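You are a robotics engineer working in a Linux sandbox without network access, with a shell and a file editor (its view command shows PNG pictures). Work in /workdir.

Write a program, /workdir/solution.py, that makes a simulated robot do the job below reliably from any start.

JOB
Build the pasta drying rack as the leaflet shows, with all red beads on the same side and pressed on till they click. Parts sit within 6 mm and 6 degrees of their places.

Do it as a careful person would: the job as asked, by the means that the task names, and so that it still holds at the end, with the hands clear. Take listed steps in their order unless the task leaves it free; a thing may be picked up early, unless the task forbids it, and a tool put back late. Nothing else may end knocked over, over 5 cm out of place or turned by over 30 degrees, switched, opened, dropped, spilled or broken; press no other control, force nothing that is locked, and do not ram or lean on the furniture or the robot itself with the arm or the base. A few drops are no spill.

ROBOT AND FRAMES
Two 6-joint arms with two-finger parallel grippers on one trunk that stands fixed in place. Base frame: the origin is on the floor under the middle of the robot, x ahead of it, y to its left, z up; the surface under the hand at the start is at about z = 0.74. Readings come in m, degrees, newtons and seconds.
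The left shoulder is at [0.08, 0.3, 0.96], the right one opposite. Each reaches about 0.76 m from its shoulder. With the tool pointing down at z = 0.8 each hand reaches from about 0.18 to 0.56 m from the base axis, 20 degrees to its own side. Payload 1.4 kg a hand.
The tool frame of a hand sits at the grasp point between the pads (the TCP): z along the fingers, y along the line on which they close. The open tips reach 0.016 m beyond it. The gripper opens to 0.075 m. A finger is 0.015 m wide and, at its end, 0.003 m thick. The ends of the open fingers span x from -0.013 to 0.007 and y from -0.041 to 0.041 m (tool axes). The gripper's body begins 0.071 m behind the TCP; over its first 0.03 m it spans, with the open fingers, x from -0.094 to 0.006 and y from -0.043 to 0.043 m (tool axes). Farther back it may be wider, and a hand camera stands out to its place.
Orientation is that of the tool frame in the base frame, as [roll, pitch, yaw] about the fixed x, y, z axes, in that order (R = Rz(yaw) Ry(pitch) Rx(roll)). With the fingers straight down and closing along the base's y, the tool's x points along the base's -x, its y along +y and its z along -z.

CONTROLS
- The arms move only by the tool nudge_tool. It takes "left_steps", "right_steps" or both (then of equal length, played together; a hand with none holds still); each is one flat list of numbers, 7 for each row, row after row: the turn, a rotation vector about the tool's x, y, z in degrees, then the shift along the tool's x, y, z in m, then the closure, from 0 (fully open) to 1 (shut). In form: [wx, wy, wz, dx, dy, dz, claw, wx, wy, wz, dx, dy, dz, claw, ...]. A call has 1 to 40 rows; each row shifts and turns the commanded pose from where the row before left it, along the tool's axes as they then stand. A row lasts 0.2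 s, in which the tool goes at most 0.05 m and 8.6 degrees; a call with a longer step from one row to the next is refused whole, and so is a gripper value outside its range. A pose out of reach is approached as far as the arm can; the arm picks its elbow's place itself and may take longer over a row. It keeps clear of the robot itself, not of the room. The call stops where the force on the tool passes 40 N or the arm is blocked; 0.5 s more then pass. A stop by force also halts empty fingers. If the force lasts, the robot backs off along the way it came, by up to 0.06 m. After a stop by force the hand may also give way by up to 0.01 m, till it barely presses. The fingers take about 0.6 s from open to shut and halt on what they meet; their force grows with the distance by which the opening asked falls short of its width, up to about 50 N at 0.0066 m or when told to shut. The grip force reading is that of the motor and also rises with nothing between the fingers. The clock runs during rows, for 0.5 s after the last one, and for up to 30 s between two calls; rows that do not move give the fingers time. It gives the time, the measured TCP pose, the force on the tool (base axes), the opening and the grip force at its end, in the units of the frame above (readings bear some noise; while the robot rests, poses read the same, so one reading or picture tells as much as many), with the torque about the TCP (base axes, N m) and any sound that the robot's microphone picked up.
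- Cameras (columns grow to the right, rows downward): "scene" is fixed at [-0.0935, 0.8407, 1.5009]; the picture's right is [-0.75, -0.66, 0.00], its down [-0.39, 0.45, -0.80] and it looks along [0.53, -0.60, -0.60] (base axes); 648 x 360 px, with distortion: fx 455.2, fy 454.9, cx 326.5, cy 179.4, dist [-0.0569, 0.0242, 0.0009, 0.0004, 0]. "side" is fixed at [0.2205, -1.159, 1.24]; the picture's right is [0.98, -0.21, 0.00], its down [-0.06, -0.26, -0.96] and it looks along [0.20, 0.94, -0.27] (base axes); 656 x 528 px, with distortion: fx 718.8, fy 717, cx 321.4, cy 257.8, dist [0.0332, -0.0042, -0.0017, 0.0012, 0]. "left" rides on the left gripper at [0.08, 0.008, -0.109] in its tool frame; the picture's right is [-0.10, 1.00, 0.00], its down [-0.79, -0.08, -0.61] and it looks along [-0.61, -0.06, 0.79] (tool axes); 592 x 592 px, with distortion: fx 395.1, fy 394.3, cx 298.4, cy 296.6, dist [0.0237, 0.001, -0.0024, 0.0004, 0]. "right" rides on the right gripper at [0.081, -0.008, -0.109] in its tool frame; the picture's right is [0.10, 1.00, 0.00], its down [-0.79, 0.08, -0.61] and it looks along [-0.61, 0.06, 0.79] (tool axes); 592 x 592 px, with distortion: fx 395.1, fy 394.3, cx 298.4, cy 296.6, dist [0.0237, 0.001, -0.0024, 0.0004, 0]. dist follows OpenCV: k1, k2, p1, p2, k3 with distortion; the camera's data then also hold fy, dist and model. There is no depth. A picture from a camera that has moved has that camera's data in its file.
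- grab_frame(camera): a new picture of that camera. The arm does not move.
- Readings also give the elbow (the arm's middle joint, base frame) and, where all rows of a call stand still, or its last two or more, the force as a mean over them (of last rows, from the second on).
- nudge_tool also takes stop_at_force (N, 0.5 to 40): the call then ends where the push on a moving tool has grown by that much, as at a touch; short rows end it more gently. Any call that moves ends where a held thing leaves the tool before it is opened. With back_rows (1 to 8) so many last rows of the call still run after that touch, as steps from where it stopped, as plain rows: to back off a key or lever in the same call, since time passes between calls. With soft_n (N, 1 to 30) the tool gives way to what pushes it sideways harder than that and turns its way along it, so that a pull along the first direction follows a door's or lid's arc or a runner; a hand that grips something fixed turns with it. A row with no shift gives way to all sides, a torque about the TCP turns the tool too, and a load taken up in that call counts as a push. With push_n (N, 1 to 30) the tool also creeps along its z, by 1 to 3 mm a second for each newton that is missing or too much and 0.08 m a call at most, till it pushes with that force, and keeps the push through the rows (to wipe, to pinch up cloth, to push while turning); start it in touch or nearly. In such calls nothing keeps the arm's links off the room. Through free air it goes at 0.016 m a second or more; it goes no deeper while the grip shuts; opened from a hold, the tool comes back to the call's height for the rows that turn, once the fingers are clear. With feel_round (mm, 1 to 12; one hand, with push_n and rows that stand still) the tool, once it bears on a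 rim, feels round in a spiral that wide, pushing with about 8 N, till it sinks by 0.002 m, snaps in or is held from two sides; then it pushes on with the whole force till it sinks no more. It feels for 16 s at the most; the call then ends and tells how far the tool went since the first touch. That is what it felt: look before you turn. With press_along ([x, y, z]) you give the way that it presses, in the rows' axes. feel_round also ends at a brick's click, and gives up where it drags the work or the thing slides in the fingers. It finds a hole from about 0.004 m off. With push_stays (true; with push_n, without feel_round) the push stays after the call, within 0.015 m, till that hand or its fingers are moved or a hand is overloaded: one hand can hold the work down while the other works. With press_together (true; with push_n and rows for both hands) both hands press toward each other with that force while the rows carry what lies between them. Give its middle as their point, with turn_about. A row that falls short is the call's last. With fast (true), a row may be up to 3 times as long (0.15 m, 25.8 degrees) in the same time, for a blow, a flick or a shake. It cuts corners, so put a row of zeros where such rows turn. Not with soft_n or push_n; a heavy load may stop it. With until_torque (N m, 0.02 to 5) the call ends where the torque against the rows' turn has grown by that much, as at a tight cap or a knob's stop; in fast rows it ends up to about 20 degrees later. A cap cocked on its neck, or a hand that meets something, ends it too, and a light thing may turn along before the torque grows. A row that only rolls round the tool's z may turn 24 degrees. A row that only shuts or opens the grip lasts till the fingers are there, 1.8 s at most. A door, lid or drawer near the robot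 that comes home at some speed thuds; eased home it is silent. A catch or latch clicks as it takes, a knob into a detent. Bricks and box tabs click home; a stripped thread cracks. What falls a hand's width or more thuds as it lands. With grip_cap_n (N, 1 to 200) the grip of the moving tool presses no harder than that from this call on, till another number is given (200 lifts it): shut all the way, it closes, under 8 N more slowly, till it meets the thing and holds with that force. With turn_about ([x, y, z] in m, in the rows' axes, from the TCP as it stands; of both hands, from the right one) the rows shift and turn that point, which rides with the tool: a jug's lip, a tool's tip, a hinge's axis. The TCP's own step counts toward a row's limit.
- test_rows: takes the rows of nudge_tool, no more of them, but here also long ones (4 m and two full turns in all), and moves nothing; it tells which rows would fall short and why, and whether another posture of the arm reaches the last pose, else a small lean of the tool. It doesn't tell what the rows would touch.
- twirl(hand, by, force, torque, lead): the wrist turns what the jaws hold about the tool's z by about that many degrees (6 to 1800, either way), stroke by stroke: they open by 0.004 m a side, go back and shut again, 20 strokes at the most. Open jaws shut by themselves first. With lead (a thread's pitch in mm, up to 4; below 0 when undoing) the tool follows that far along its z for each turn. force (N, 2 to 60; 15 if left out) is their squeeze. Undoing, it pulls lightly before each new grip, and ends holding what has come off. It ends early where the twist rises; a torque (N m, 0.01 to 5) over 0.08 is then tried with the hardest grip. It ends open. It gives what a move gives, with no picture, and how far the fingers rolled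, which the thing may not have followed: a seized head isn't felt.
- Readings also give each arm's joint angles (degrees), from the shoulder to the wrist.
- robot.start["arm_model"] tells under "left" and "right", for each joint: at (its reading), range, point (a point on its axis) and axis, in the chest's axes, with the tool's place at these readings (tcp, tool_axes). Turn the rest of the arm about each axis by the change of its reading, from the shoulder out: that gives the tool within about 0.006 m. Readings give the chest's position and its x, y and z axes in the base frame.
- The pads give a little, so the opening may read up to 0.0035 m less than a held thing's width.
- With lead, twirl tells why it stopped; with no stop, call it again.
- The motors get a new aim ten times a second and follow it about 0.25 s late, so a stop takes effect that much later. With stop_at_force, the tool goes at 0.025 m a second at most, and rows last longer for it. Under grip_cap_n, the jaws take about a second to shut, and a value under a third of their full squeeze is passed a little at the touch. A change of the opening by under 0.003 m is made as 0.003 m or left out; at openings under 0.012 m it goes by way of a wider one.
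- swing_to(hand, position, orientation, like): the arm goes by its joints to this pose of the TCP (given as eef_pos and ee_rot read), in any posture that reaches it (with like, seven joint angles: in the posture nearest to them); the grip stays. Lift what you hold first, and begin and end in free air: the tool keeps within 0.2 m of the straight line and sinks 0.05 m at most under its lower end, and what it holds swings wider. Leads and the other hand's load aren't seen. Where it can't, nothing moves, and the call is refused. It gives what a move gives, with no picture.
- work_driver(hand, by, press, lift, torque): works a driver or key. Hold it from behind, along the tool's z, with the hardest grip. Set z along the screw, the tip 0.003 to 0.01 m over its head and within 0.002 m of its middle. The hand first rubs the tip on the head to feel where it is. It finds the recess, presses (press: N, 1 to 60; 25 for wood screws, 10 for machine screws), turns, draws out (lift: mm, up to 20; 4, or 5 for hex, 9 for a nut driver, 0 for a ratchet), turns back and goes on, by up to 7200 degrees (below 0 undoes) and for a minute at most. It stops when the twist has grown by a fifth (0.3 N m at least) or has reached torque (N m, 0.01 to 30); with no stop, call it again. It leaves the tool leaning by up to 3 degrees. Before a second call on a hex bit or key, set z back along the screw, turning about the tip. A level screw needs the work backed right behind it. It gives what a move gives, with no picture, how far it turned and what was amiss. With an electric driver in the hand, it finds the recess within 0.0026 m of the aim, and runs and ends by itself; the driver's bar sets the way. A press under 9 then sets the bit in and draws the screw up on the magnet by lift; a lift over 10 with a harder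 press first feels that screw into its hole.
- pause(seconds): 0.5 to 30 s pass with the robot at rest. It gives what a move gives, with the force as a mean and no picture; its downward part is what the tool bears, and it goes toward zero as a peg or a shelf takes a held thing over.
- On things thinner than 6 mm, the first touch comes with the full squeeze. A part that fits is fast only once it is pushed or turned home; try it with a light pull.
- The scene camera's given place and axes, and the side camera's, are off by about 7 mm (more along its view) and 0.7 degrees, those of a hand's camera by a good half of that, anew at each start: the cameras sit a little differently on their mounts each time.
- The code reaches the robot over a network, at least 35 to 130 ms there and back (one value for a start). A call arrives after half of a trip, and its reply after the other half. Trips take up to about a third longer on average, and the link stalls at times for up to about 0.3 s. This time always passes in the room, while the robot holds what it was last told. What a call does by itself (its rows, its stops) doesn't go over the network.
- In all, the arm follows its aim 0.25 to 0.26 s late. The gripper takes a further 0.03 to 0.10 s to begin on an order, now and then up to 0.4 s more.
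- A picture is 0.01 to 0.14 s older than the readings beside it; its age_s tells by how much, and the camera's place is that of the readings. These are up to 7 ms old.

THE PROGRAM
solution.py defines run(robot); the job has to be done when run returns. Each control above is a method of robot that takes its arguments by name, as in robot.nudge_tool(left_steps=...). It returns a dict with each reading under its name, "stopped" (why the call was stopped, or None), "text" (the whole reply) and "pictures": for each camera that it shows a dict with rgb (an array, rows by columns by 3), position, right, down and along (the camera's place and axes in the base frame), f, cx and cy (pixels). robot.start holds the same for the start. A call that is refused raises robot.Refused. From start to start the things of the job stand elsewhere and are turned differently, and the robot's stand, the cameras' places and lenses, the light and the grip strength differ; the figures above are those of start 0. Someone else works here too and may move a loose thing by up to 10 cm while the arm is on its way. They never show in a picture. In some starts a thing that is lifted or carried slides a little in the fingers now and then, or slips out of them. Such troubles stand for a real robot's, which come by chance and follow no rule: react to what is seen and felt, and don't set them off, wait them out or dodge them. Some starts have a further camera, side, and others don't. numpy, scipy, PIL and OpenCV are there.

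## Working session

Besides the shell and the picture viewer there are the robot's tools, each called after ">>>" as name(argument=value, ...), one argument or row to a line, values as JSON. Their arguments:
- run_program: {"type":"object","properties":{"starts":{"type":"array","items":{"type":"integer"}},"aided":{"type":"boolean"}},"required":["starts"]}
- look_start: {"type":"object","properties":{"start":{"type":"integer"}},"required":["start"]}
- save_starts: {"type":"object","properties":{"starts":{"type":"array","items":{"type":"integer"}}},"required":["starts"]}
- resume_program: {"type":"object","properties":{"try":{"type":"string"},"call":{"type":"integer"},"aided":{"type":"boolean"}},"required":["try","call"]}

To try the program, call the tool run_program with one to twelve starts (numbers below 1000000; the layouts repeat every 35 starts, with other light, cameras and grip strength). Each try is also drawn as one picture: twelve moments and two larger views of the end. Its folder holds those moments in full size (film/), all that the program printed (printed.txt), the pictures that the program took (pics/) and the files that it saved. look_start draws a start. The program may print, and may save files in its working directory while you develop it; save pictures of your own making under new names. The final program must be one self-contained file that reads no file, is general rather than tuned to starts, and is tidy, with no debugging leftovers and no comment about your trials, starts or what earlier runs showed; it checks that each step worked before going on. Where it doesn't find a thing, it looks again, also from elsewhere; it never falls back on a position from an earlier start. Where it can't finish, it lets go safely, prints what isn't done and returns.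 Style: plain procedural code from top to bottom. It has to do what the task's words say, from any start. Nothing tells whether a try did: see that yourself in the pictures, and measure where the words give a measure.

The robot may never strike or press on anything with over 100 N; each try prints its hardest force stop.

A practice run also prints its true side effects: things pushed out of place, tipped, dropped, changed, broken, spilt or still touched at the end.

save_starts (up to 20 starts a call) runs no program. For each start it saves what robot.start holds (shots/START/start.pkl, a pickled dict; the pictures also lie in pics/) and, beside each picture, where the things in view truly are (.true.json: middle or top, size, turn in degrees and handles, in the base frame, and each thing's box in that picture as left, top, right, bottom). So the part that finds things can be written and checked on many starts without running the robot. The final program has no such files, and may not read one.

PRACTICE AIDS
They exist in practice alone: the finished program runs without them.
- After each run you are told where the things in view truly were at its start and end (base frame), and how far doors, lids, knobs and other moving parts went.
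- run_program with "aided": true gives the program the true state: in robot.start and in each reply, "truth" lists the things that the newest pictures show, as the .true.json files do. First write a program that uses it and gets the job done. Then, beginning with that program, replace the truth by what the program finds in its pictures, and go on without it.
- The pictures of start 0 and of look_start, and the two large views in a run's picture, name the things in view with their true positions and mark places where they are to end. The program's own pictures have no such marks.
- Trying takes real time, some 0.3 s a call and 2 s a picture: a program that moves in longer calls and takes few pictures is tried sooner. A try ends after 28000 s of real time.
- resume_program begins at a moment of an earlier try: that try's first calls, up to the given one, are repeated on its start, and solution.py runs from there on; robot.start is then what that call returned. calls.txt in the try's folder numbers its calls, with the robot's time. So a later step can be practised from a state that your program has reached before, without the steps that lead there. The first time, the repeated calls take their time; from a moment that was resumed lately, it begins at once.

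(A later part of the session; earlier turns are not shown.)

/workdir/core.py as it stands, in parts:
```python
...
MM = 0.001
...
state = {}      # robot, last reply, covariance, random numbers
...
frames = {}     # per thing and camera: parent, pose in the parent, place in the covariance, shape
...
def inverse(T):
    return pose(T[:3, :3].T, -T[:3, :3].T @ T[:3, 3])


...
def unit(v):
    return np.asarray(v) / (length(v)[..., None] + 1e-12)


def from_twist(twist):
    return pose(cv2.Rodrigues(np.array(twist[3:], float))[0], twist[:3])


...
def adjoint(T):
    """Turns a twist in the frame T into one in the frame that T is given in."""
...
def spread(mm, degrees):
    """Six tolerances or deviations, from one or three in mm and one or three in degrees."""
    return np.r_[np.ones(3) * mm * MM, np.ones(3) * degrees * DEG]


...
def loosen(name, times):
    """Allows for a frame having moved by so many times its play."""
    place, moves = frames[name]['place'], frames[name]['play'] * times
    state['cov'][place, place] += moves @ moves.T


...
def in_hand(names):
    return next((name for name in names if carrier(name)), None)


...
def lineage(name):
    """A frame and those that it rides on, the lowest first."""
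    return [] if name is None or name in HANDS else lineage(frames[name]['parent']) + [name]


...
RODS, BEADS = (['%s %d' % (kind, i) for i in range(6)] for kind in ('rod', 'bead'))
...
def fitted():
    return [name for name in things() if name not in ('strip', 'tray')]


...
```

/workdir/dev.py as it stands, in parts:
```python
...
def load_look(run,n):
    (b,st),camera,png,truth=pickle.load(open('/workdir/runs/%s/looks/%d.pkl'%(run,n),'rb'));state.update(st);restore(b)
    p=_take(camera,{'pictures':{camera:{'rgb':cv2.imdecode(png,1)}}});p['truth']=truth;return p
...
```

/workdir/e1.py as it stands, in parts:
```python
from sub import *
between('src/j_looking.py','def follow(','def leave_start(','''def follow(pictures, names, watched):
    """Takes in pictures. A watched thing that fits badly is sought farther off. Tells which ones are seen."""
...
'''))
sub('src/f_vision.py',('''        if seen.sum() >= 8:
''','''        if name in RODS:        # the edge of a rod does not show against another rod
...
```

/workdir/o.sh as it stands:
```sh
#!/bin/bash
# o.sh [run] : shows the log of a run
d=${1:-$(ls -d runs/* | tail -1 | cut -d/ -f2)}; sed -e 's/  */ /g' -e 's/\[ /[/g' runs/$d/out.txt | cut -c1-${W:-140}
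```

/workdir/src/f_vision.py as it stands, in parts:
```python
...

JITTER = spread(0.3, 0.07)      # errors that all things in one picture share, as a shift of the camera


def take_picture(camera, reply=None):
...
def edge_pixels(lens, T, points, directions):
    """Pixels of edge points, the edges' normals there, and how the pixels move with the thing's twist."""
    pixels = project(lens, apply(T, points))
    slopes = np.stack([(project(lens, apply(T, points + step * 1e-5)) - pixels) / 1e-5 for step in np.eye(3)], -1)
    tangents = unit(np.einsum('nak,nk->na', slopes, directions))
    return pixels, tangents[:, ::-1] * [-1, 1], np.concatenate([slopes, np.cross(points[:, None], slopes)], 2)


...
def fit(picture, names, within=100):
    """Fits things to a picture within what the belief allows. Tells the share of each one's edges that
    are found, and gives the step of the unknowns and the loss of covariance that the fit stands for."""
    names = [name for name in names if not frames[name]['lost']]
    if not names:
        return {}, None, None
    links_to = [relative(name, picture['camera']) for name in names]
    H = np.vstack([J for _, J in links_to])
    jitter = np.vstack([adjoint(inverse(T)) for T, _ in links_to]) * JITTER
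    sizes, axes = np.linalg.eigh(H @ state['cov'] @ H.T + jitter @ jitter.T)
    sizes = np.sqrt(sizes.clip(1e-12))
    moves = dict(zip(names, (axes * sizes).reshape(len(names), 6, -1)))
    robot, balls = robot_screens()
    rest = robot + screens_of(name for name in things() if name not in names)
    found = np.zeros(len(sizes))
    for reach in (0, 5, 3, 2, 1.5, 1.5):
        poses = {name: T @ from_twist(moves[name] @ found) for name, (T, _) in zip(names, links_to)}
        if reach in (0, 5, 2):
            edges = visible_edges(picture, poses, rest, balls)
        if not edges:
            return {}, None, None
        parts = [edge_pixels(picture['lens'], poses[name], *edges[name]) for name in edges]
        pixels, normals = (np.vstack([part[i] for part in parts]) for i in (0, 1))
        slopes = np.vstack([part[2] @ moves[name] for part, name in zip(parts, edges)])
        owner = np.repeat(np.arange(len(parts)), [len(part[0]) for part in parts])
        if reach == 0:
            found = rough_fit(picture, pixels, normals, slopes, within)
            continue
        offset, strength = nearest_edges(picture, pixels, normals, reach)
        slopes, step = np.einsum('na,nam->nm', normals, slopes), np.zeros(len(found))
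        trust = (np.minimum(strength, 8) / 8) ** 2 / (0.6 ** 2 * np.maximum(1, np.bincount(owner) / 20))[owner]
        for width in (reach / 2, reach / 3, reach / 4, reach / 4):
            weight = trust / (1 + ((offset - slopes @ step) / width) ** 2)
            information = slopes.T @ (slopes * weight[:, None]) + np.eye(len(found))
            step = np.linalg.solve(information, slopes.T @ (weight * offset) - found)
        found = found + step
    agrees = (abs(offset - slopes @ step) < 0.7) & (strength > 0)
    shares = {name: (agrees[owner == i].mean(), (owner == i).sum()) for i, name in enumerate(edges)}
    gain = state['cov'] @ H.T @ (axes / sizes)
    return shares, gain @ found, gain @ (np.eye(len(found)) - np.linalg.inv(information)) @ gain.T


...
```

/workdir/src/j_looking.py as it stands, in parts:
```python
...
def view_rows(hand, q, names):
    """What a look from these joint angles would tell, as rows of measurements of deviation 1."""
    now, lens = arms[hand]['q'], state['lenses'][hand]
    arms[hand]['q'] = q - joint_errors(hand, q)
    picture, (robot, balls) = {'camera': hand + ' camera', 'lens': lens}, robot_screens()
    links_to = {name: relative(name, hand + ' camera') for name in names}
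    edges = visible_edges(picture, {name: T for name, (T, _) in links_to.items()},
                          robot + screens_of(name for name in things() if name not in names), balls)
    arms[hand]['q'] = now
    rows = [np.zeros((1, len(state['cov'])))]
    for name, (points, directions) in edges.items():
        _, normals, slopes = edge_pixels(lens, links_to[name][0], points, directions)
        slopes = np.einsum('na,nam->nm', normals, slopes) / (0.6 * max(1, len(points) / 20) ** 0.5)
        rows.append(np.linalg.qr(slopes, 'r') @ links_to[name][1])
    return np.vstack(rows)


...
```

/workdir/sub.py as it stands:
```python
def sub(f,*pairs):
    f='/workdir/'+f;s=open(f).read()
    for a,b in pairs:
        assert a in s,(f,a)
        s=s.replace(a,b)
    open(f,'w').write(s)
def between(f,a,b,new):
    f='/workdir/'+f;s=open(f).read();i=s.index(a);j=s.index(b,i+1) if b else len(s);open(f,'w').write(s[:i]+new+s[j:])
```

View /workdir/tmp/m.png

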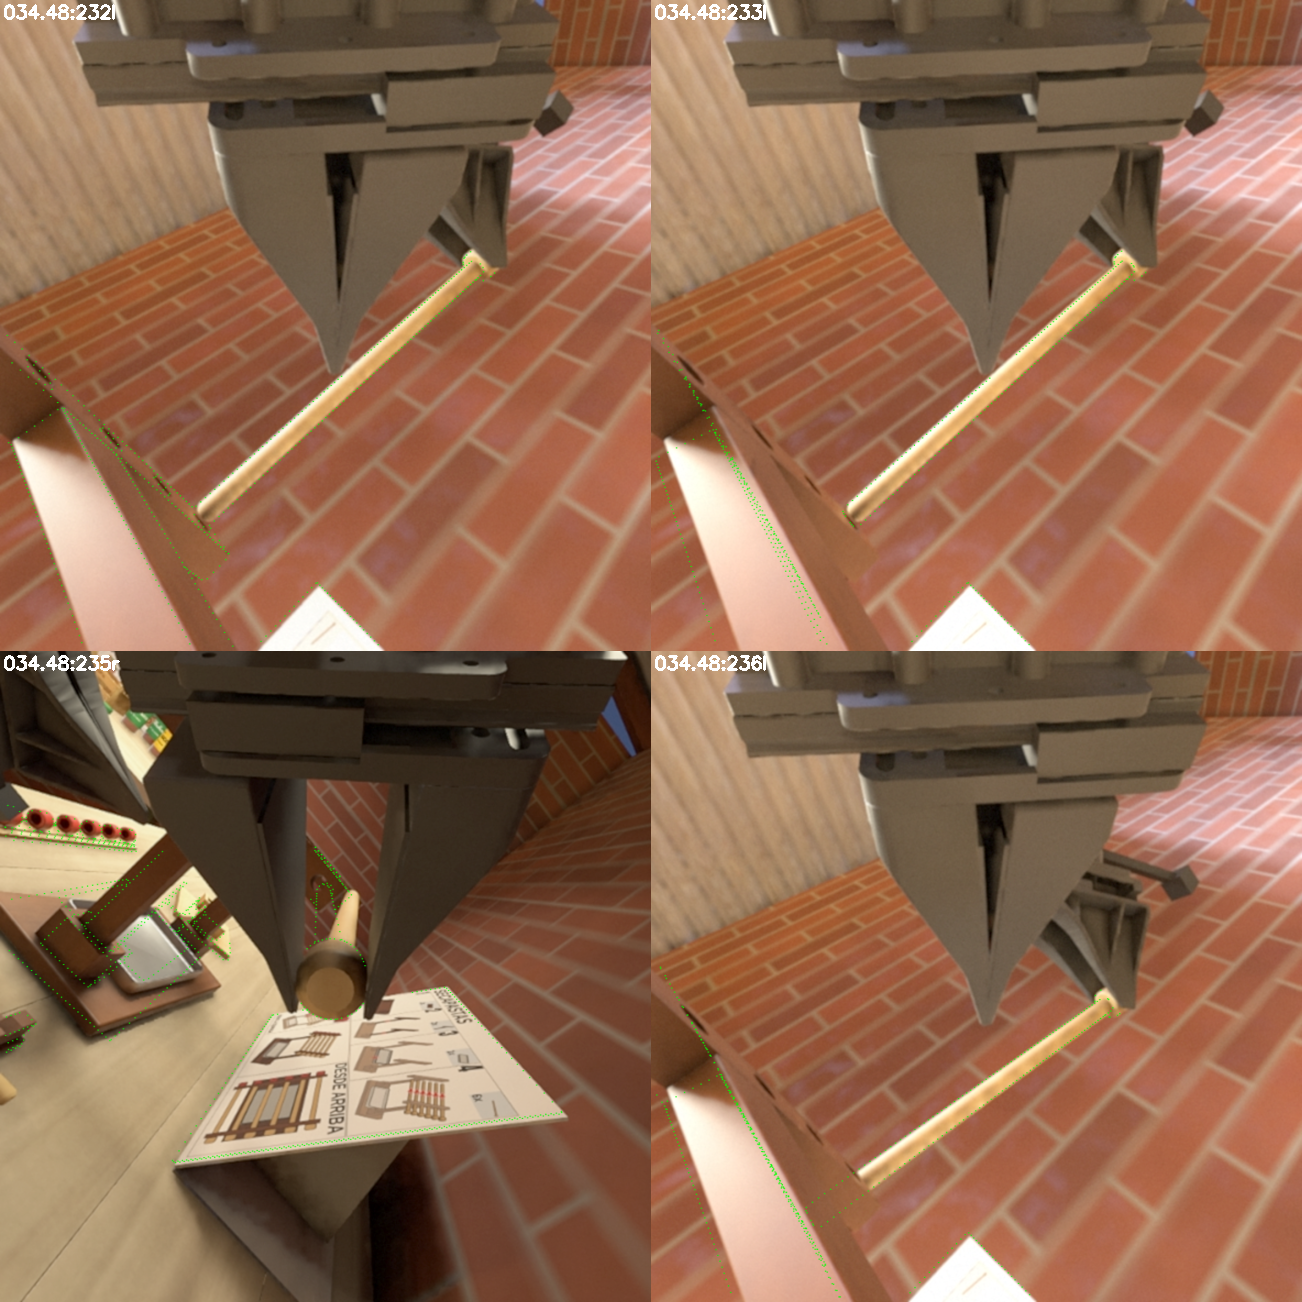

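```bash
cd /workdir && for a in "49 395 490" "54 380 600" "43 440 520"; do set -- $a; echo == $1; ./o.sh 034_start$1 | awk -v a=$2 -v b=$3 '$1>=a && $1<=b' | grep -E "pushed|seen|STEP| at " | cut -c1-60 | sed -e 's/aim.*//' | paste -sd' ' | sed -e 's/pushed/P/g; s/seen/S/g' | fold -w 220; done
```

```text
== 49
405 P [8.1 0.1 0.1 -0.1 0. -0.1] 407 S [2.7 -0.1 -0.6 0.2 -0.1 -0.1]  410 S [14.1 -0.3 1.4 -0.2 -0.2 0.2] 413 at 30 [-2.6 0.2 0.2 -0.2 -0.3 0.3] 416 at 100 [-2.4 -0.9 -0.8 -0.4 0.1 -0. ] 419 at 188 [-1.7 -0. -1.5 -0.2 0.
4 0.1] 426 P [8.9 -1. 0.4 0.1 -0.1 -0. ] 428 S [7.6 -0.6 4.6 -0.2 -0.2 -0.1]  439 P [8.6 -0.2 2.4 -0.1 -0. -0. ] 441 S [6.5 0.2 3. -0.1 -0. 0.1]  452 P [5.6 -1.6 1.3 -0.2 0.3 -0.2] 454 S [2.2 -0.6 3.2 -0.1 -0.1 -0.1]  46
2 P [3.2 -2. -3.1 -0.3 1.4 -0.3] 464 S [1.1 -0.9 3.9 -0.1 -0.2 -0.2]  472 P [-0.3 -2.4 -2.8 -0.1 1.4 -0.4] 474 S [-4. -1.5 2. 0. 0.3 -0.3]  482 P [2.8 -1.6 -2.3 0.1 1.2 -0.2] 484 S [2.5 -0.2 4.3 0.2 -0.3 0.1] 
== 54
380 at 188 [-1. 0.6 -1.7 -0.2 0.5 -0. ] 395 P [6.7 1.4 -0.8 0.2 0.2 -0.1] 397 S [6.9 0.4 3.8 0.6 -0.9 -0.1]  405 P [7.4 -0. 0. 0.1 0.1 -0.2] 407 S [7.3 0.3 4.1 0.1 -0.9 -0.1]  420 P [5.5 2.3 1.2 0.4 0.1 0. ] 422 S [2.8 2
.4 4.4 0.9 -1. 0.5]  430 P [7.1 -0. -0.1 0.1 0. -0.2] 432 S [6.2 0.5 0.2 -0.2 -0.1 -0.1]  435 at 240 [-4.1 -0.1 0.3 -0.4 -0.1 -0.2] 454 STEP 8 fit_rod 3 482 P [9. 0.3 0.9 -0.1 0. 0.1] 484 S [7.6 0.2 -0. 0.1 0. -0. ]  487
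 at 30 [0.2 0.2 0.2 0.2 -0.3 0. ] 490 at 100 [-1.3 0.1 0.3 0.2 -0.4 0.1] 494 at 188 [-0.1 -0.2 -1.4 0.2 0.5 -0.1] 504 P [7. -0.4 -0.8 -0.1 0.1 0.1] 506 S [9.4 0.8 0.6 -0. -0.1 0.2]  509 at 239 [-1.1 0.2 0.6 0. -0. 0.3] 5
13 STEP 9 fit_rod 4 541 P [8.1 1.2 1.1 0.1 -0. 0.2] 543 S [8.3 0.9 0.9 0.2 -0.1 0.3]  546 at 30 [-1.3 -0.2 -0.1 0.3 -0.2 0. ] 549 at 100 [-1.8 1.4 0.6 1.4 -0.6 0.8] 553 at 188 [0.8 -1. -0.2 0.2 0.3 -0.1] 560 P [7.2 -0.8 
1.4 -0.1 -0.2 -0.1] 562 S [4.9 -0.1 2.8 -0.3 -0.5 -0.1]  573 P [8.6 -0.7 1. -0.2 -0.1 -0. ] 575 S [10.7 -0.1 4. -0.4 -0.8 -0.1]  586 P [7. -0.7 -0.4 0.2 0.3 -0.2] 588 S [2.2 -0.8 1.6 0.3 -0.1 -0.3]  599 P [7.6 1.4 0.7 0.
1 -0.2 0.1]
== 43
440 S [3.1 -0.4 -0.4 -0.8 0.3 0.4]  443 S [2.8 1.6 -3.2 -0.2 0.8 0.2] 464 P [9. 0.1 -1.3 0.2 0. -0.1] 466 S [4.9 0.1 -2.5 0.1 0.2 -0.2]  473 P [6. 0.4 -0.2 0.1 0.3 -0. ] 475 S [4.5 0.4 -1.2 0.2 0.7 -0. ]  478 S [4.5 0.2 
-1.3 0.2 0.6 0.1] 485 P [4.1 -0.2 -3.1 -0.2 0.3 -0. ] 487 S [3.1 -0.7 -3.7 -0.1 0.6 -0.1]  494 P [3. 1.5 -1.4 0.1 0.5 -0.2] 496 S [2.6 0.8 -3.3 0.3 1. -0.3]  508 P [3.1 -0.8 -1.6 0.1 0.4 -0.1] 510 S [2.4 -1.3 -2.8 0.1 0.
8 -0.2] 
```

```bash
cd /workdir && cp -r src src_034 && python - <<'E'
from sub import *
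sub('src/f_vision.py',
("JITTER = spread(0.3, 0.07)      # errors that all things in one picture share, as a shift of the camera\n",
"""JITTER = spread(0.3, 0.07)      # errors that all things in one picture share, as a shift of the camera
SWELL = 0.4 * MM                # round things look thinner or thicker by about this much, as the light falls
"""),
('''    """Pixels of edge points, the edges' normals there, and how the pixels move with the thing's twist."""''',
 '''    """Pixels of edge points, the edges' normals there, and how the pixels move with the thing's twist and swell."""'''),
("""    return pixels, tangents[:, ::-1] * [-1, 1], np.concatenate([slopes, np.cross(points[:, None], slopes)], 2)
""","""    swelling = slopes @ unit(points * [0, 1, 1])[..., None]
    return pixels, tangents[:, ::-1] * [-1, 1], np.concatenate([slopes, np.cross(points[:, None], slopes), swelling], 2)


def swell_of(name):
    return SWELL * frames[name]['shape'][0]['round']
"""),
("""    H = np.vstack([J for _, J in links_to])
    jitter = np.vstack([adjoint(inverse(T)) for T, _ in links_to]) * JITTER
    sizes, axes = np.linalg.eigh(H @ state['cov'] @ H.T + jitter @ jitter.T)
    sizes = np.sqrt(sizes.clip(1e-12))
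    moves = dict(zip(names, (axes * sizes).reshape(len(names), 6, -1)))
""","""    H = np.vstack([np.eye(7, 6) @ J for _, J in links_to])
    jitter = np.vstack([np.eye(7, 6) @ adjoint(inverse(T)) for T, _ in links_to]) * JITTER
    swells = np.outer([swell_of(name) for name in names], np.eye(7)[6]).ravel()
    sizes, axes = np.linalg.eigh(H @ state['cov'] @ H.T + jitter @ jitter.T + np.diag(swells ** 2))
    sizes = np.sqrt(sizes.clip(1e-12))
    moves = dict(zip(names, (axes * sizes).reshape(len(names), 7, -1)))
"""),
("T @ from_twist(moves[name] @ found) for","T @ from_twist(moves[name][:6] @ found) for"),
("""        pixels, normals = (np.vstack([part[i] for part in parts]) for i in (0, 1))
""","""        pixels = np.vstack([part[0] + part[2][..., 6] * (moves[name][6] @ found) for part, name in zip(parts, edges)])
        normals = np.vstack([part[1] for part in parts])
"""),
("    gain = state['cov'] @ H.T @ (axes / sizes)\n","    state['swell'] = {name: moves[name][6] @ found / MM for name in edges}\n    gain = state['cov'] @ H.T @ (axes / sizes)\n"))
sub('src/j_looking.py',
("""        rows.append(np.linalg.qr(slopes, 'r') @ links_to[name][1])
""","""        slopes = np.vstack([np.eye(7)[0], np.c_[slopes[:, 6] * swell_of(name), slopes[:, :6]]])
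        rows.append(np.linalg.qr(slopes, 'r')[1:, 1:] @ links_to[name][1])
"""))
E
./build.sh; cat > t12.py <<'E'
# swell of held rods and beads
import sys,glob
from dev import *
res={}
for run in ('034_start3','034_start10','034_start43','034_start48','034_start57','034_start66','034_start44','034_start49'):
    for f in sorted(os.listdir('runs/'+run+'/looks'),key=lambda f:int(f[:-4]))[::7]:
        out=[]
        for sw in (0,.4,.8):
            p=load_look(run,int(f[:-4]));core.SWELL=sw*MM;name=in_hand(RODS+BEADS) if 'cradle' in frames and 'strip' in frames else None
            if not name or p['camera'][0] not in 'lr': break
            loosen(name,.1);sh=fit(p,[name]+[m for m in fitted() if lineage(m)[0]=='foot' and m not in RODS+BEADS])[0]
            if name not in sh or sh[name][1]<30: break
            out+=[sh[name][0],state['swell'][name]]
        else: res.setdefault((name[:3],p['camera'][0]),[]).append(out)
for k,v in res.items(): v=np.array(v);print(k,len(v),'mean',v.mean(0),'sd',v.std(0),'10%',np.percentile(v,10,0))
E
time python t12.py
```

```text
('rod', 'r') 92 mean [ 0.84 -0.    0.84 -0.01  0.84 -0.01] sd [0.12 0.   0.13 0.07 0.12 0.11] 10% [ 0.67 -0.    0.67 -0.07  0.69 -0.09]
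('rod', 'l') 102 mean [ 0.74  0.    0.81 -0.11  0.81 -0.24] sd [0.19 0.   0.17 0.37 0.18 0.56] 10% [ 0.45 -0.    0.63 -0.7   0.58 -1.08]
('bea', 'l') 25 mean [0.84 0.   0.9  0.01 0.89 0.  ] sd [0.14 0.   0.09 0.15 0.1  0.16] 10% [ 0.66 -0.    0.78 -0.26  0.76 -0.28]
real	1m2.373s
user	0m59.554s
sys	0m2.096s
```

```bash
cd /workdir && wc -l src/*.py && cat build.sh && cat src/a_*.py src/b_*.py src/c_*.py
```

```text
   117 src/a_geometry.py
    95 src/b_arms.py
   195 src/c_belief.py
    76 src/d_shapes.py
    80 src/e_room.py
   232 src/f_vision.py
   144 src/g_motion.py
    56 src/h_travel.py
   195 src/i_finding.py
   141 src/j_looking.py
   178 src/k_handling.py
    78 src/l_foot.py
    68 src/m_uprights.py
   114 src/n_tray.py
   244 src/o_rods.py
   115 src/p_beads.py
    65 src/q_job.py
  2193 total
#!/bin/bash
cd /workdir; cat src/[a-z]_*.py | sed -e :a -e '/^\n*$/{$d;N;ba' -e '}' > core.py
"""Builds the pasta drying rack: foot, uprights, tray, rods, beads.

A Kalman filter holds the poses of all things together with the errors of the arms and cameras.
It is fed by fitting the edges of the things' shapes to pictures. Lengths are in m, joint angles in
degrees, poses are 4 x 4 matrices, and twists are (shift, turn in rad).
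"""
import itertools
import math

import cv2
import numpy as np
from scipy.spatial import ConvexHull
from scipy.spatial.transform import Rotation

MM = 0.001
DEG = math.pi / 180
TABLE = 0.74
HANDS = ('left', 'right')
OTHER = {'left': 'right', 'right': 'left'}

state = {}      # robot, last reply, covariance, random numbers
arms = {}       # per hand: readings, command, estimated errors
frames = {}     # per thing and camera: parent, pose in the parent, place in the covariance, shape


class Failed(Exception):
    """A step did not work."""


class NoWay(Failed):
    """An arm cannot get to a place; nothing has moved."""


class Unseen(Failed):
    """A thing is not where it was."""

    def __init__(self, name):
        super().__init__('the %s is not seen where it should be' % name)
        self.name = name


# ---------------------------------------------------------------- geometry

def shift(x, y, z):
    return np.array([[1, 0, 0, x], [0, 1, 0, y], [0, 0, 1, z], [0, 0, 0, 1.0]])


def rot_x(angle):
    c, s = math.cos(angle * DEG), math.sin(angle * DEG)
    return np.array([[1, 0, 0, 0], [0, c, -s, 0], [0, s, c, 0], [0, 0, 0, 1]])


def rot_y(angle):
    c, s = math.cos(angle * DEG), math.sin(angle * DEG)
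    return np.array([[c, 0, s, 0], [0, 1, 0, 0], [-s, 0, c, 0], [0, 0, 0, 1]])


def rot_z(angle):
    c, s = math.cos(angle * DEG), math.sin(angle * DEG)
    return np.array([[c, -s, 0, 0], [s, c, 0, 0], [0, 0, 1, 0], [0, 0, 0, 1]])


def pose(rotation, position):
    out = np.eye(4)
    out[:3, :3], out[:3, 3] = rotation, position
    return out


def inverse(T):
    return pose(T[:3, :3].T, -T[:3, :3].T @ T[:3, 3])


def apply(T, points):
    return np.asarray(points) @ T[:3, :3].T + T[:3, 3]


def length(v):
    return np.linalg.norm(v, axis=-1)


def unit(v):
    return np.asarray(v) / (length(v)[..., None] + 1e-12)


def from_twist(twist):
    return pose(cv2.Rodrigues(np.array(twist[3:], float))[0], twist[:3])


def twist_of(T):
    return np.r_[T[:3, 3], Rotation.from_matrix(T[:3, :3]).as_rotvec()]


def adjoint(T):
    """Turns a twist in the frame T into one in the frame that T is given in."""
    x, y, z = T[:3, 3]
    out = np.zeros((6, 6))
    out[:3, :3] = out[3:, 3:] = T[:3, :3]
    out[:3, 3:] = np.array([[0, -z, y], [z, 0, -x], [-y, x, 0]]) @ T[:3, :3]
    return out


def spread(mm, degrees):
    """Six tolerances or deviations, from one or three in mm and one or three in degrees."""
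    return np.r_[np.ones(3) * mm * MM, np.ones(3) * degrees * DEG]


def heading(T):
    return math.atan2(T[1, 0], T[0, 0]) / DEG


def on_table(x, y, yaw, height=0.0):
    return shift(x, y, TABLE + height) @ rot_z(yaw)


DOWN = rot_y(180)


# ---------------------------------------------------------------- the arms' kinematics

SHOULDER = {'left': shift(0.06, 0.3, 0.96), 'right': shift(0.06, -0.3, 0.96)}
FLANGE = shift(0.1663, 0, -0.044) @ rot_y(90)
LIMITS = np.array([[-148, -88, 2, -88, -88, -118], [148, 118, 175, 88, 88, 118]])
MASSES = ((1, 1.47, (0, 0, 0.132)), (2, 0.98, (0.122, 0, 0.03)), (3, 0.87, (0.066, 0, 0)), (5, 0.7, (0.075, 0, 0)))
STIFFNESS = np.array([80, 80, 80, 11, 11, 11]) * DEG        # N m per degree
BACKLASH = np.array([0.2, 0, 0, 0, 0.09, 0.09])


def mount(hand, as_read):
    return SHOULDER[hand] if as_read else frames[hand + ' mount']['pose']


def links(hand, q, as_read=False):
    """Frames of the joints (base, shoulder, elbow, wrist pitch, wrist yaw, roll) and of the tool."""
    out = [mount(hand, as_read) @ rot_z(q[0])]
    out.append(out[-1] @ shift(0.02, 0, 0) @ rot_y(q[1]))
    out.append(out[-1] @ shift(0, 0, 0.264) @ rot_y(q[2] - 90))
    out.append(out[-1] @ shift(0.245, 0, 0.06) @ rot_y(q[3]))
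    out.append(out[-1] @ shift(0.074, 0, 0) @ rot_z(q[4]))
    out.append(out[-1] @ rot_x(q[5]))
    out.append(out[-1] @ FLANGE)
    return np.array(out)


def tool_at(hand, q, as_read=False):
    return links(hand, q, as_read)[6]


def screws(chain):
    """The twist of each joint, as columns."""
    axes = chain[np.arange(6), :3, [2, 1, 1, 1, 2, 0]]
    return np.vstack([np.cross(chain[:6, :3, 3], axes).T, axes.T])


def joints_for(hand, T, as_read=False):
    """Joint angles for a tool pose, and how far they are from any limit (degrees, or mm of reach)."""
    last = inverse(mount(hand, as_read)) @ T @ inverse(FLANGE)
    base = math.atan2(last[1, 3], last[0, 3]) / DEG
    last = rot_z(-base) @ last
    yaw = math.asin(np.clip(last[1, 0], -1, 1)) / DEG
    pitch = math.atan2(-last[2, 0], last[0, 0])
    roll = math.atan2(-last[1, 2], last[1, 1]) / DEG
    x, z = last[0, 3] - 0.02 - 0.074 * math.cos(pitch), last[2, 3] + 0.074 * math.sin(pitch)
    upper, fore = 0.264, math.hypot(0.245, 0.06)
    bend = math.acos(np.clip((x * x + z * z - upper ** 2 - fore ** 2) / (2 * upper * fore), -1, 1))
    shoulder = (math.atan2(x, z) - math.atan2(fore * math.sin(bend), upper + fore * math.cos(bend))) / DEG
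    elbow = (bend + math.atan2(0.06, 0.245)) / DEG
    q = np.array([base, shoulder, elbow, (pitch / DEG - shoulder - elbow + 270) % 360 - 180, yaw, roll])
    return q, min((q - LIMITS[0]).min(), (LIMITS[1] - q).min(), (upper + fore - math.hypot(x, z)) / MM)


def read_pose(reply, hand):
    return pose(Rotation.from_euler('xyz', reply[hand + '_ee_rot'], degrees=True).as_matrix(), reply[hand + '_eef_pos'])


def read_joints(reply, hand):
    """Joint angles, made finer than they are read by also using the tool's and the elbow's places."""
    a, side = reply[hand + '_joint angles'], 1 if hand == 'right' else -1
    q = np.array([side * a[0], a[1], a[3], a[4], side * (90 - a[5]), side * a[6]])
    chain = links(hand, q, True)
    twists, scale = screws(chain), spread(0.1, 0.04)
    tool = adjoint(inverse(chain[6])) @ twists / scale[:, None]
    elbow = (adjoint(shift(*-chain[2, :3, 3])) @ twists)[:3] * [1, 1, 0, 0, 0, 0] / scale[0]
    misses = np.r_[twist_of(inverse(chain[6]) @ read_pose(reply, hand)) / scale,
                   (reply[hand + '_elbow'] - chain[2, :3, 3]) / scale[0], np.zeros(6)]
    return q + np.linalg.lstsq(np.vstack([tool, elbow, np.eye(6) / scale[3]]), misses, rcond=None)[0] / DEG


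def torques(hand, q):
    """Joint torques from the arm's own weight, and from the load on the tool."""
    chain = links(hand, q)
    twists, own = screws(chain), np.zeros(6)
    for joint, mass, middle in MASSES:
        x, y, _ = apply(chain[joint], middle)
        own[:joint + 1] += twists[:, :joint + 1].T @ [0, 0, -1, -y, x, 0] * mass * 9.81
    point, force = arms[hand]['load']
    return own, twists.T @ np.r_[force, np.cross(apply(chain[6], point), force)]


def error_terms(hand, q):
    """How the joints' true angles depend on the arm's errors: offsets, passing errors, flex."""
    torque = sum(torques(hand, q))
    return np.c_[np.eye(6), np.eye(6), torque * [1, 1, 1, 0, 0, 0], torque * [0, 0, 0, 1, 1, 1]]


def joint_errors(hand, q):
    return error_terms(hand, q) @ arms[hand]['errors'] + arms[hand]['slack']


def true_joints(hand):
    return arms[hand]['q'] + joint_errors(hand, arms[hand]['q'])


# ---------------------------------------------------------------- the belief about arms, cameras and things

PASSING = np.array([0.1, 0.05, 0.05, 0.1, 0.15, 0.1])      # deviation of the joints' passing errors


def grow_belief(deviations):
    """Makes room for more unknowns and tells where they are."""
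    count = len(state['cov'])
    place = slice(count, count + len(deviations))
    state['cov'] = np.pad(state['cov'], (0, len(deviations)))
    state['cov'][place, place] = np.diag(np.square(deviations))
    return place


def put(name, parent, T, deviations, shape=None):
    """Sets a frame's pose in its parent (a frame, a hand or None) and forgets what was known of it."""
    if name not in frames:
        frames[name] = {'place': grow_belief(deviations), 'shape': shape}
    frames[name].update(parent=parent, pose=T, lost=False)
    state['cov'][frames[name]['place']] = state['cov'][:, frames[name]['place']] = 0
    set_play(name, deviations)
    loosen(name, 1)


def set_play(name, deviations, about=np.eye(4)):
    """Tells how a frame may move in its parent, in the axes of a frame given in its own."""
    frames[name]['play'] = adjoint(about) * deviations


def loosen(name, times):
    """Allows for a frame having moved by so many times its play."""
    place, moves = frames[name]['place'], frames[name]['play'] * times
    state['cov'][place, place] += moves @ moves.T


def linearised(name):
    """The pose of a frame or hand in the base frame, and its twist as a function of the unknowns."""
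    if name is None or name in HANDS:
        J = np.zeros((6, len(state['cov'])))
        if name is None:
            return np.eye(4), J
        chain = links(name, true_joints(name))
        J[:, arms[name]['place']] = screws(chain) @ error_terms(name, arms[name]['q']) * DEG
        return chain[6], J + linearised(name + ' mount')[1]
    T, J = linearised(frames[name]['parent'])
    T = T @ frames[name]['pose']
    J[:, frames[name]['place']] += adjoint(T)
    return T, J


def where(name):
    if name is None:
        return np.eye(4)
    if name in HANDS:
        return tool_at(name, true_joints(name))
    return where(frames[name]['parent']) @ frames[name]['pose']


def relative(name, other):
    """The pose of a frame in another, and its twist in its own axes as a function of the unknowns."""
    (T, J), (U, K) = linearised(name), linearised(other)
    return inverse(U) @ T, adjoint(inverse(T)) @ (J - K)


def doubt(name, other, point=np.eye(4)):
    """Deviations of a frame fixed on one thing, relative to another thing."""
    H = adjoint(inverse(point)) @ relative(name, other)[1]
    return np.sqrt(np.diag(H @ state['cov'] @ H.T))


def attach(name, parent):
    """Lets a frame ride on another parent from now on."""
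    T, H = relative(name, parent)
    change = np.eye(len(state['cov']))
    change[frames[name]['place']] = H
    state['cov'] = change @ state['cov'] @ change.T
    frames[name].update(parent=parent, pose=T)


def correct(step):
    for arm in arms.values():
        arm['errors'] = arm['errors'] + step[arm['place']]
    for frame in frames.values():
        frame['pose'] = frame['pose'] @ from_twist(step[frame['place']])


def insist(name, other, T, deviations, point=np.eye(4)):
    """Takes in that a frame fixed on a thing lies at T in another thing, within so much."""
    now, H = relative(name, other)
    miss = -twist_of(inverse(T) @ now @ point)
    H = adjoint(inverse(point)) @ H
    turn = (inverse(T) @ now @ point)[:3, :3]
    H = np.vstack([turn @ H[:3], turn @ H[3:]])
    gain = state['cov'] @ H.T @ np.linalg.inv(H @ state['cov'] @ H.T + np.diag(np.square(deviations)))
    correct(gain @ miss)
    state['cov'] = state['cov'] - gain @ H @ state['cov']


def snapshot():
    return state['cov'].copy(), *({name: dict(entry) for name, entry in table.items()} for table in (arms, frames))


def restore(saved):
    state['cov'] = saved[0].copy()
    for table, entries in zip((arms, frames), saved[1:]):
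        table.clear()
        table.update({name: dict(entry) for name, entry in entries.items()})


def carrier(name):
    """The hand that a frame rides on, or None."""
    while name is not None and name not in HANDS:
        name = frames[name]['parent']
    return name


def held(hand):
    return next((name for name in things() if frames[name]['parent'] == hand), None)


def in_hand(names):
    return next((name for name in names if carrier(name)), None)


def family(name):
    """A frame and all that ride on it."""
    return [name] + [part for child, frame in frames.items() if frame['parent'] == name for part in family(child)]


def lineage(name):
    """A frame and those that it rides on, the lowest first."""
    return [] if name is None or name in HANDS else lineage(frames[name]['parent']) + [name]


def things():
    return [name for name, frame in frames.items() if frame['shape'] and not frame['lost']]


def posture():
    return {hand: (arm['q'], arm['slack'], arm['width']) for hand, arm in arms.items()}


def set_posture(new):
    """Tells the belief where the arms are, or were for a picture. Joints that moved have new passing errors."""
    for hand, arm in arms.items():
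        moved = abs(new[hand][0] - arm['q'])
        arm['q'], arm['slack'], arm['width'] = new[hand]
        keep = np.exp(-np.maximum(moved - 0.04, 0) / [0.5, 3, 3, 3, 1.5, 1.5] - 0.01)
        passing = np.arange(6, 12) + arm['place'].start
        arm['errors'] = arm['errors'] * np.r_[np.ones(6), keep, 1, 1]
        state['cov'][passing] *= keep[:, None]
        state['cov'][:, passing] *= keep
        state['cov'][passing, passing] += (1 - keep ** 2) * PASSING ** 2


def take_readings(reply):
    """Takes in a reply. A joint's backlash lies behind its last move, which after a long sweep its command shows."""
    state['reply'], new = reply, {}
    for hand, arm in arms.items():
        q = read_joints(reply, hand)
        pull = joints_for(hand, arm['command'], True)[0] - q
        slack = np.where(arm.pop('swept', 0), -BACKLASH * np.clip(pull / 0.15, -1, 1), arm['slack'] - (q - arm['q']))
        new[hand] = q, slack.clip(-BACKLASH, BACKLASH), reply[hand + '_width']
    set_posture(new)


def begin(robot):
    start = robot.start
    arms.clear()
    frames.clear()
    state.update(robot=robot, reply=start, cov=np.zeros((0, 0)), random=np.random.default_rng(0), lenses={}, heard='')
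    for hand in HANDS:
        arms[hand] = {'q': read_joints(start, hand), 'command': read_pose(start, hand), 'closure': 0.0,
                      'width': start[hand + '_width'], 'slack': np.zeros(6), 'load': (np.zeros(3), np.zeros(3)),
                      'errors': np.r_[np.zeros(12), 0.03, 0.15], 'trim': np.zeros(6), 'extra': np.zeros((2, 6)),
                      'place': grow_belief(np.r_[0.45, 0.15, 0.15, 2.3, 2.3, 2.3, PASSING, 0.01, 0.25])}
        put(hand + ' mount', None, SHOULDER[hand], spread([1.6, 1.6, 1], [0.17, 0.17, 0]))
        # The readings are zeroed in the home posture: there the offsets turn the tool but don't shift it.
        home = shift(0.4, SHOULDER[hand][1, 3], 0.88)
        shifts = (adjoint(inverse(home)) @ screws(links(hand, joints_for(hand, home @ DOWN)[0])))[:3] * DEG
        change = np.eye(len(state['cov']))
        change[frames[hand + ' mount']['place'], arms[hand]['place']][:3, :6] = -shifts
        state['cov'] = change @ state['cov'] @ change.T
    for camera, picture in start['pictures'].items():
        u, _, v = np.linalg.svd(np.column_stack([picture['right'], picture['down'], picture['along']]))
        T = pose(u @ v, picture['position'])
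        state['lenses'][camera] = {key: picture[key] for key in ('f', 'cx', 'cy')}
        state['lenses'][camera].update(fy=picture.get('fy', picture['f']), dist=picture.get('dist', np.zeros(5)),
                                       size=picture['rgb'].shape[1::-1])
        if camera in HANDS:
            put(camera + ' camera', camera, inverse(read_pose(start, camera)) @ T, spread([2.9, 2.9, 6], 0.33))
        else:
            put(camera + ' camera', None, T, spread([7, 7, 12], 0.7))
```

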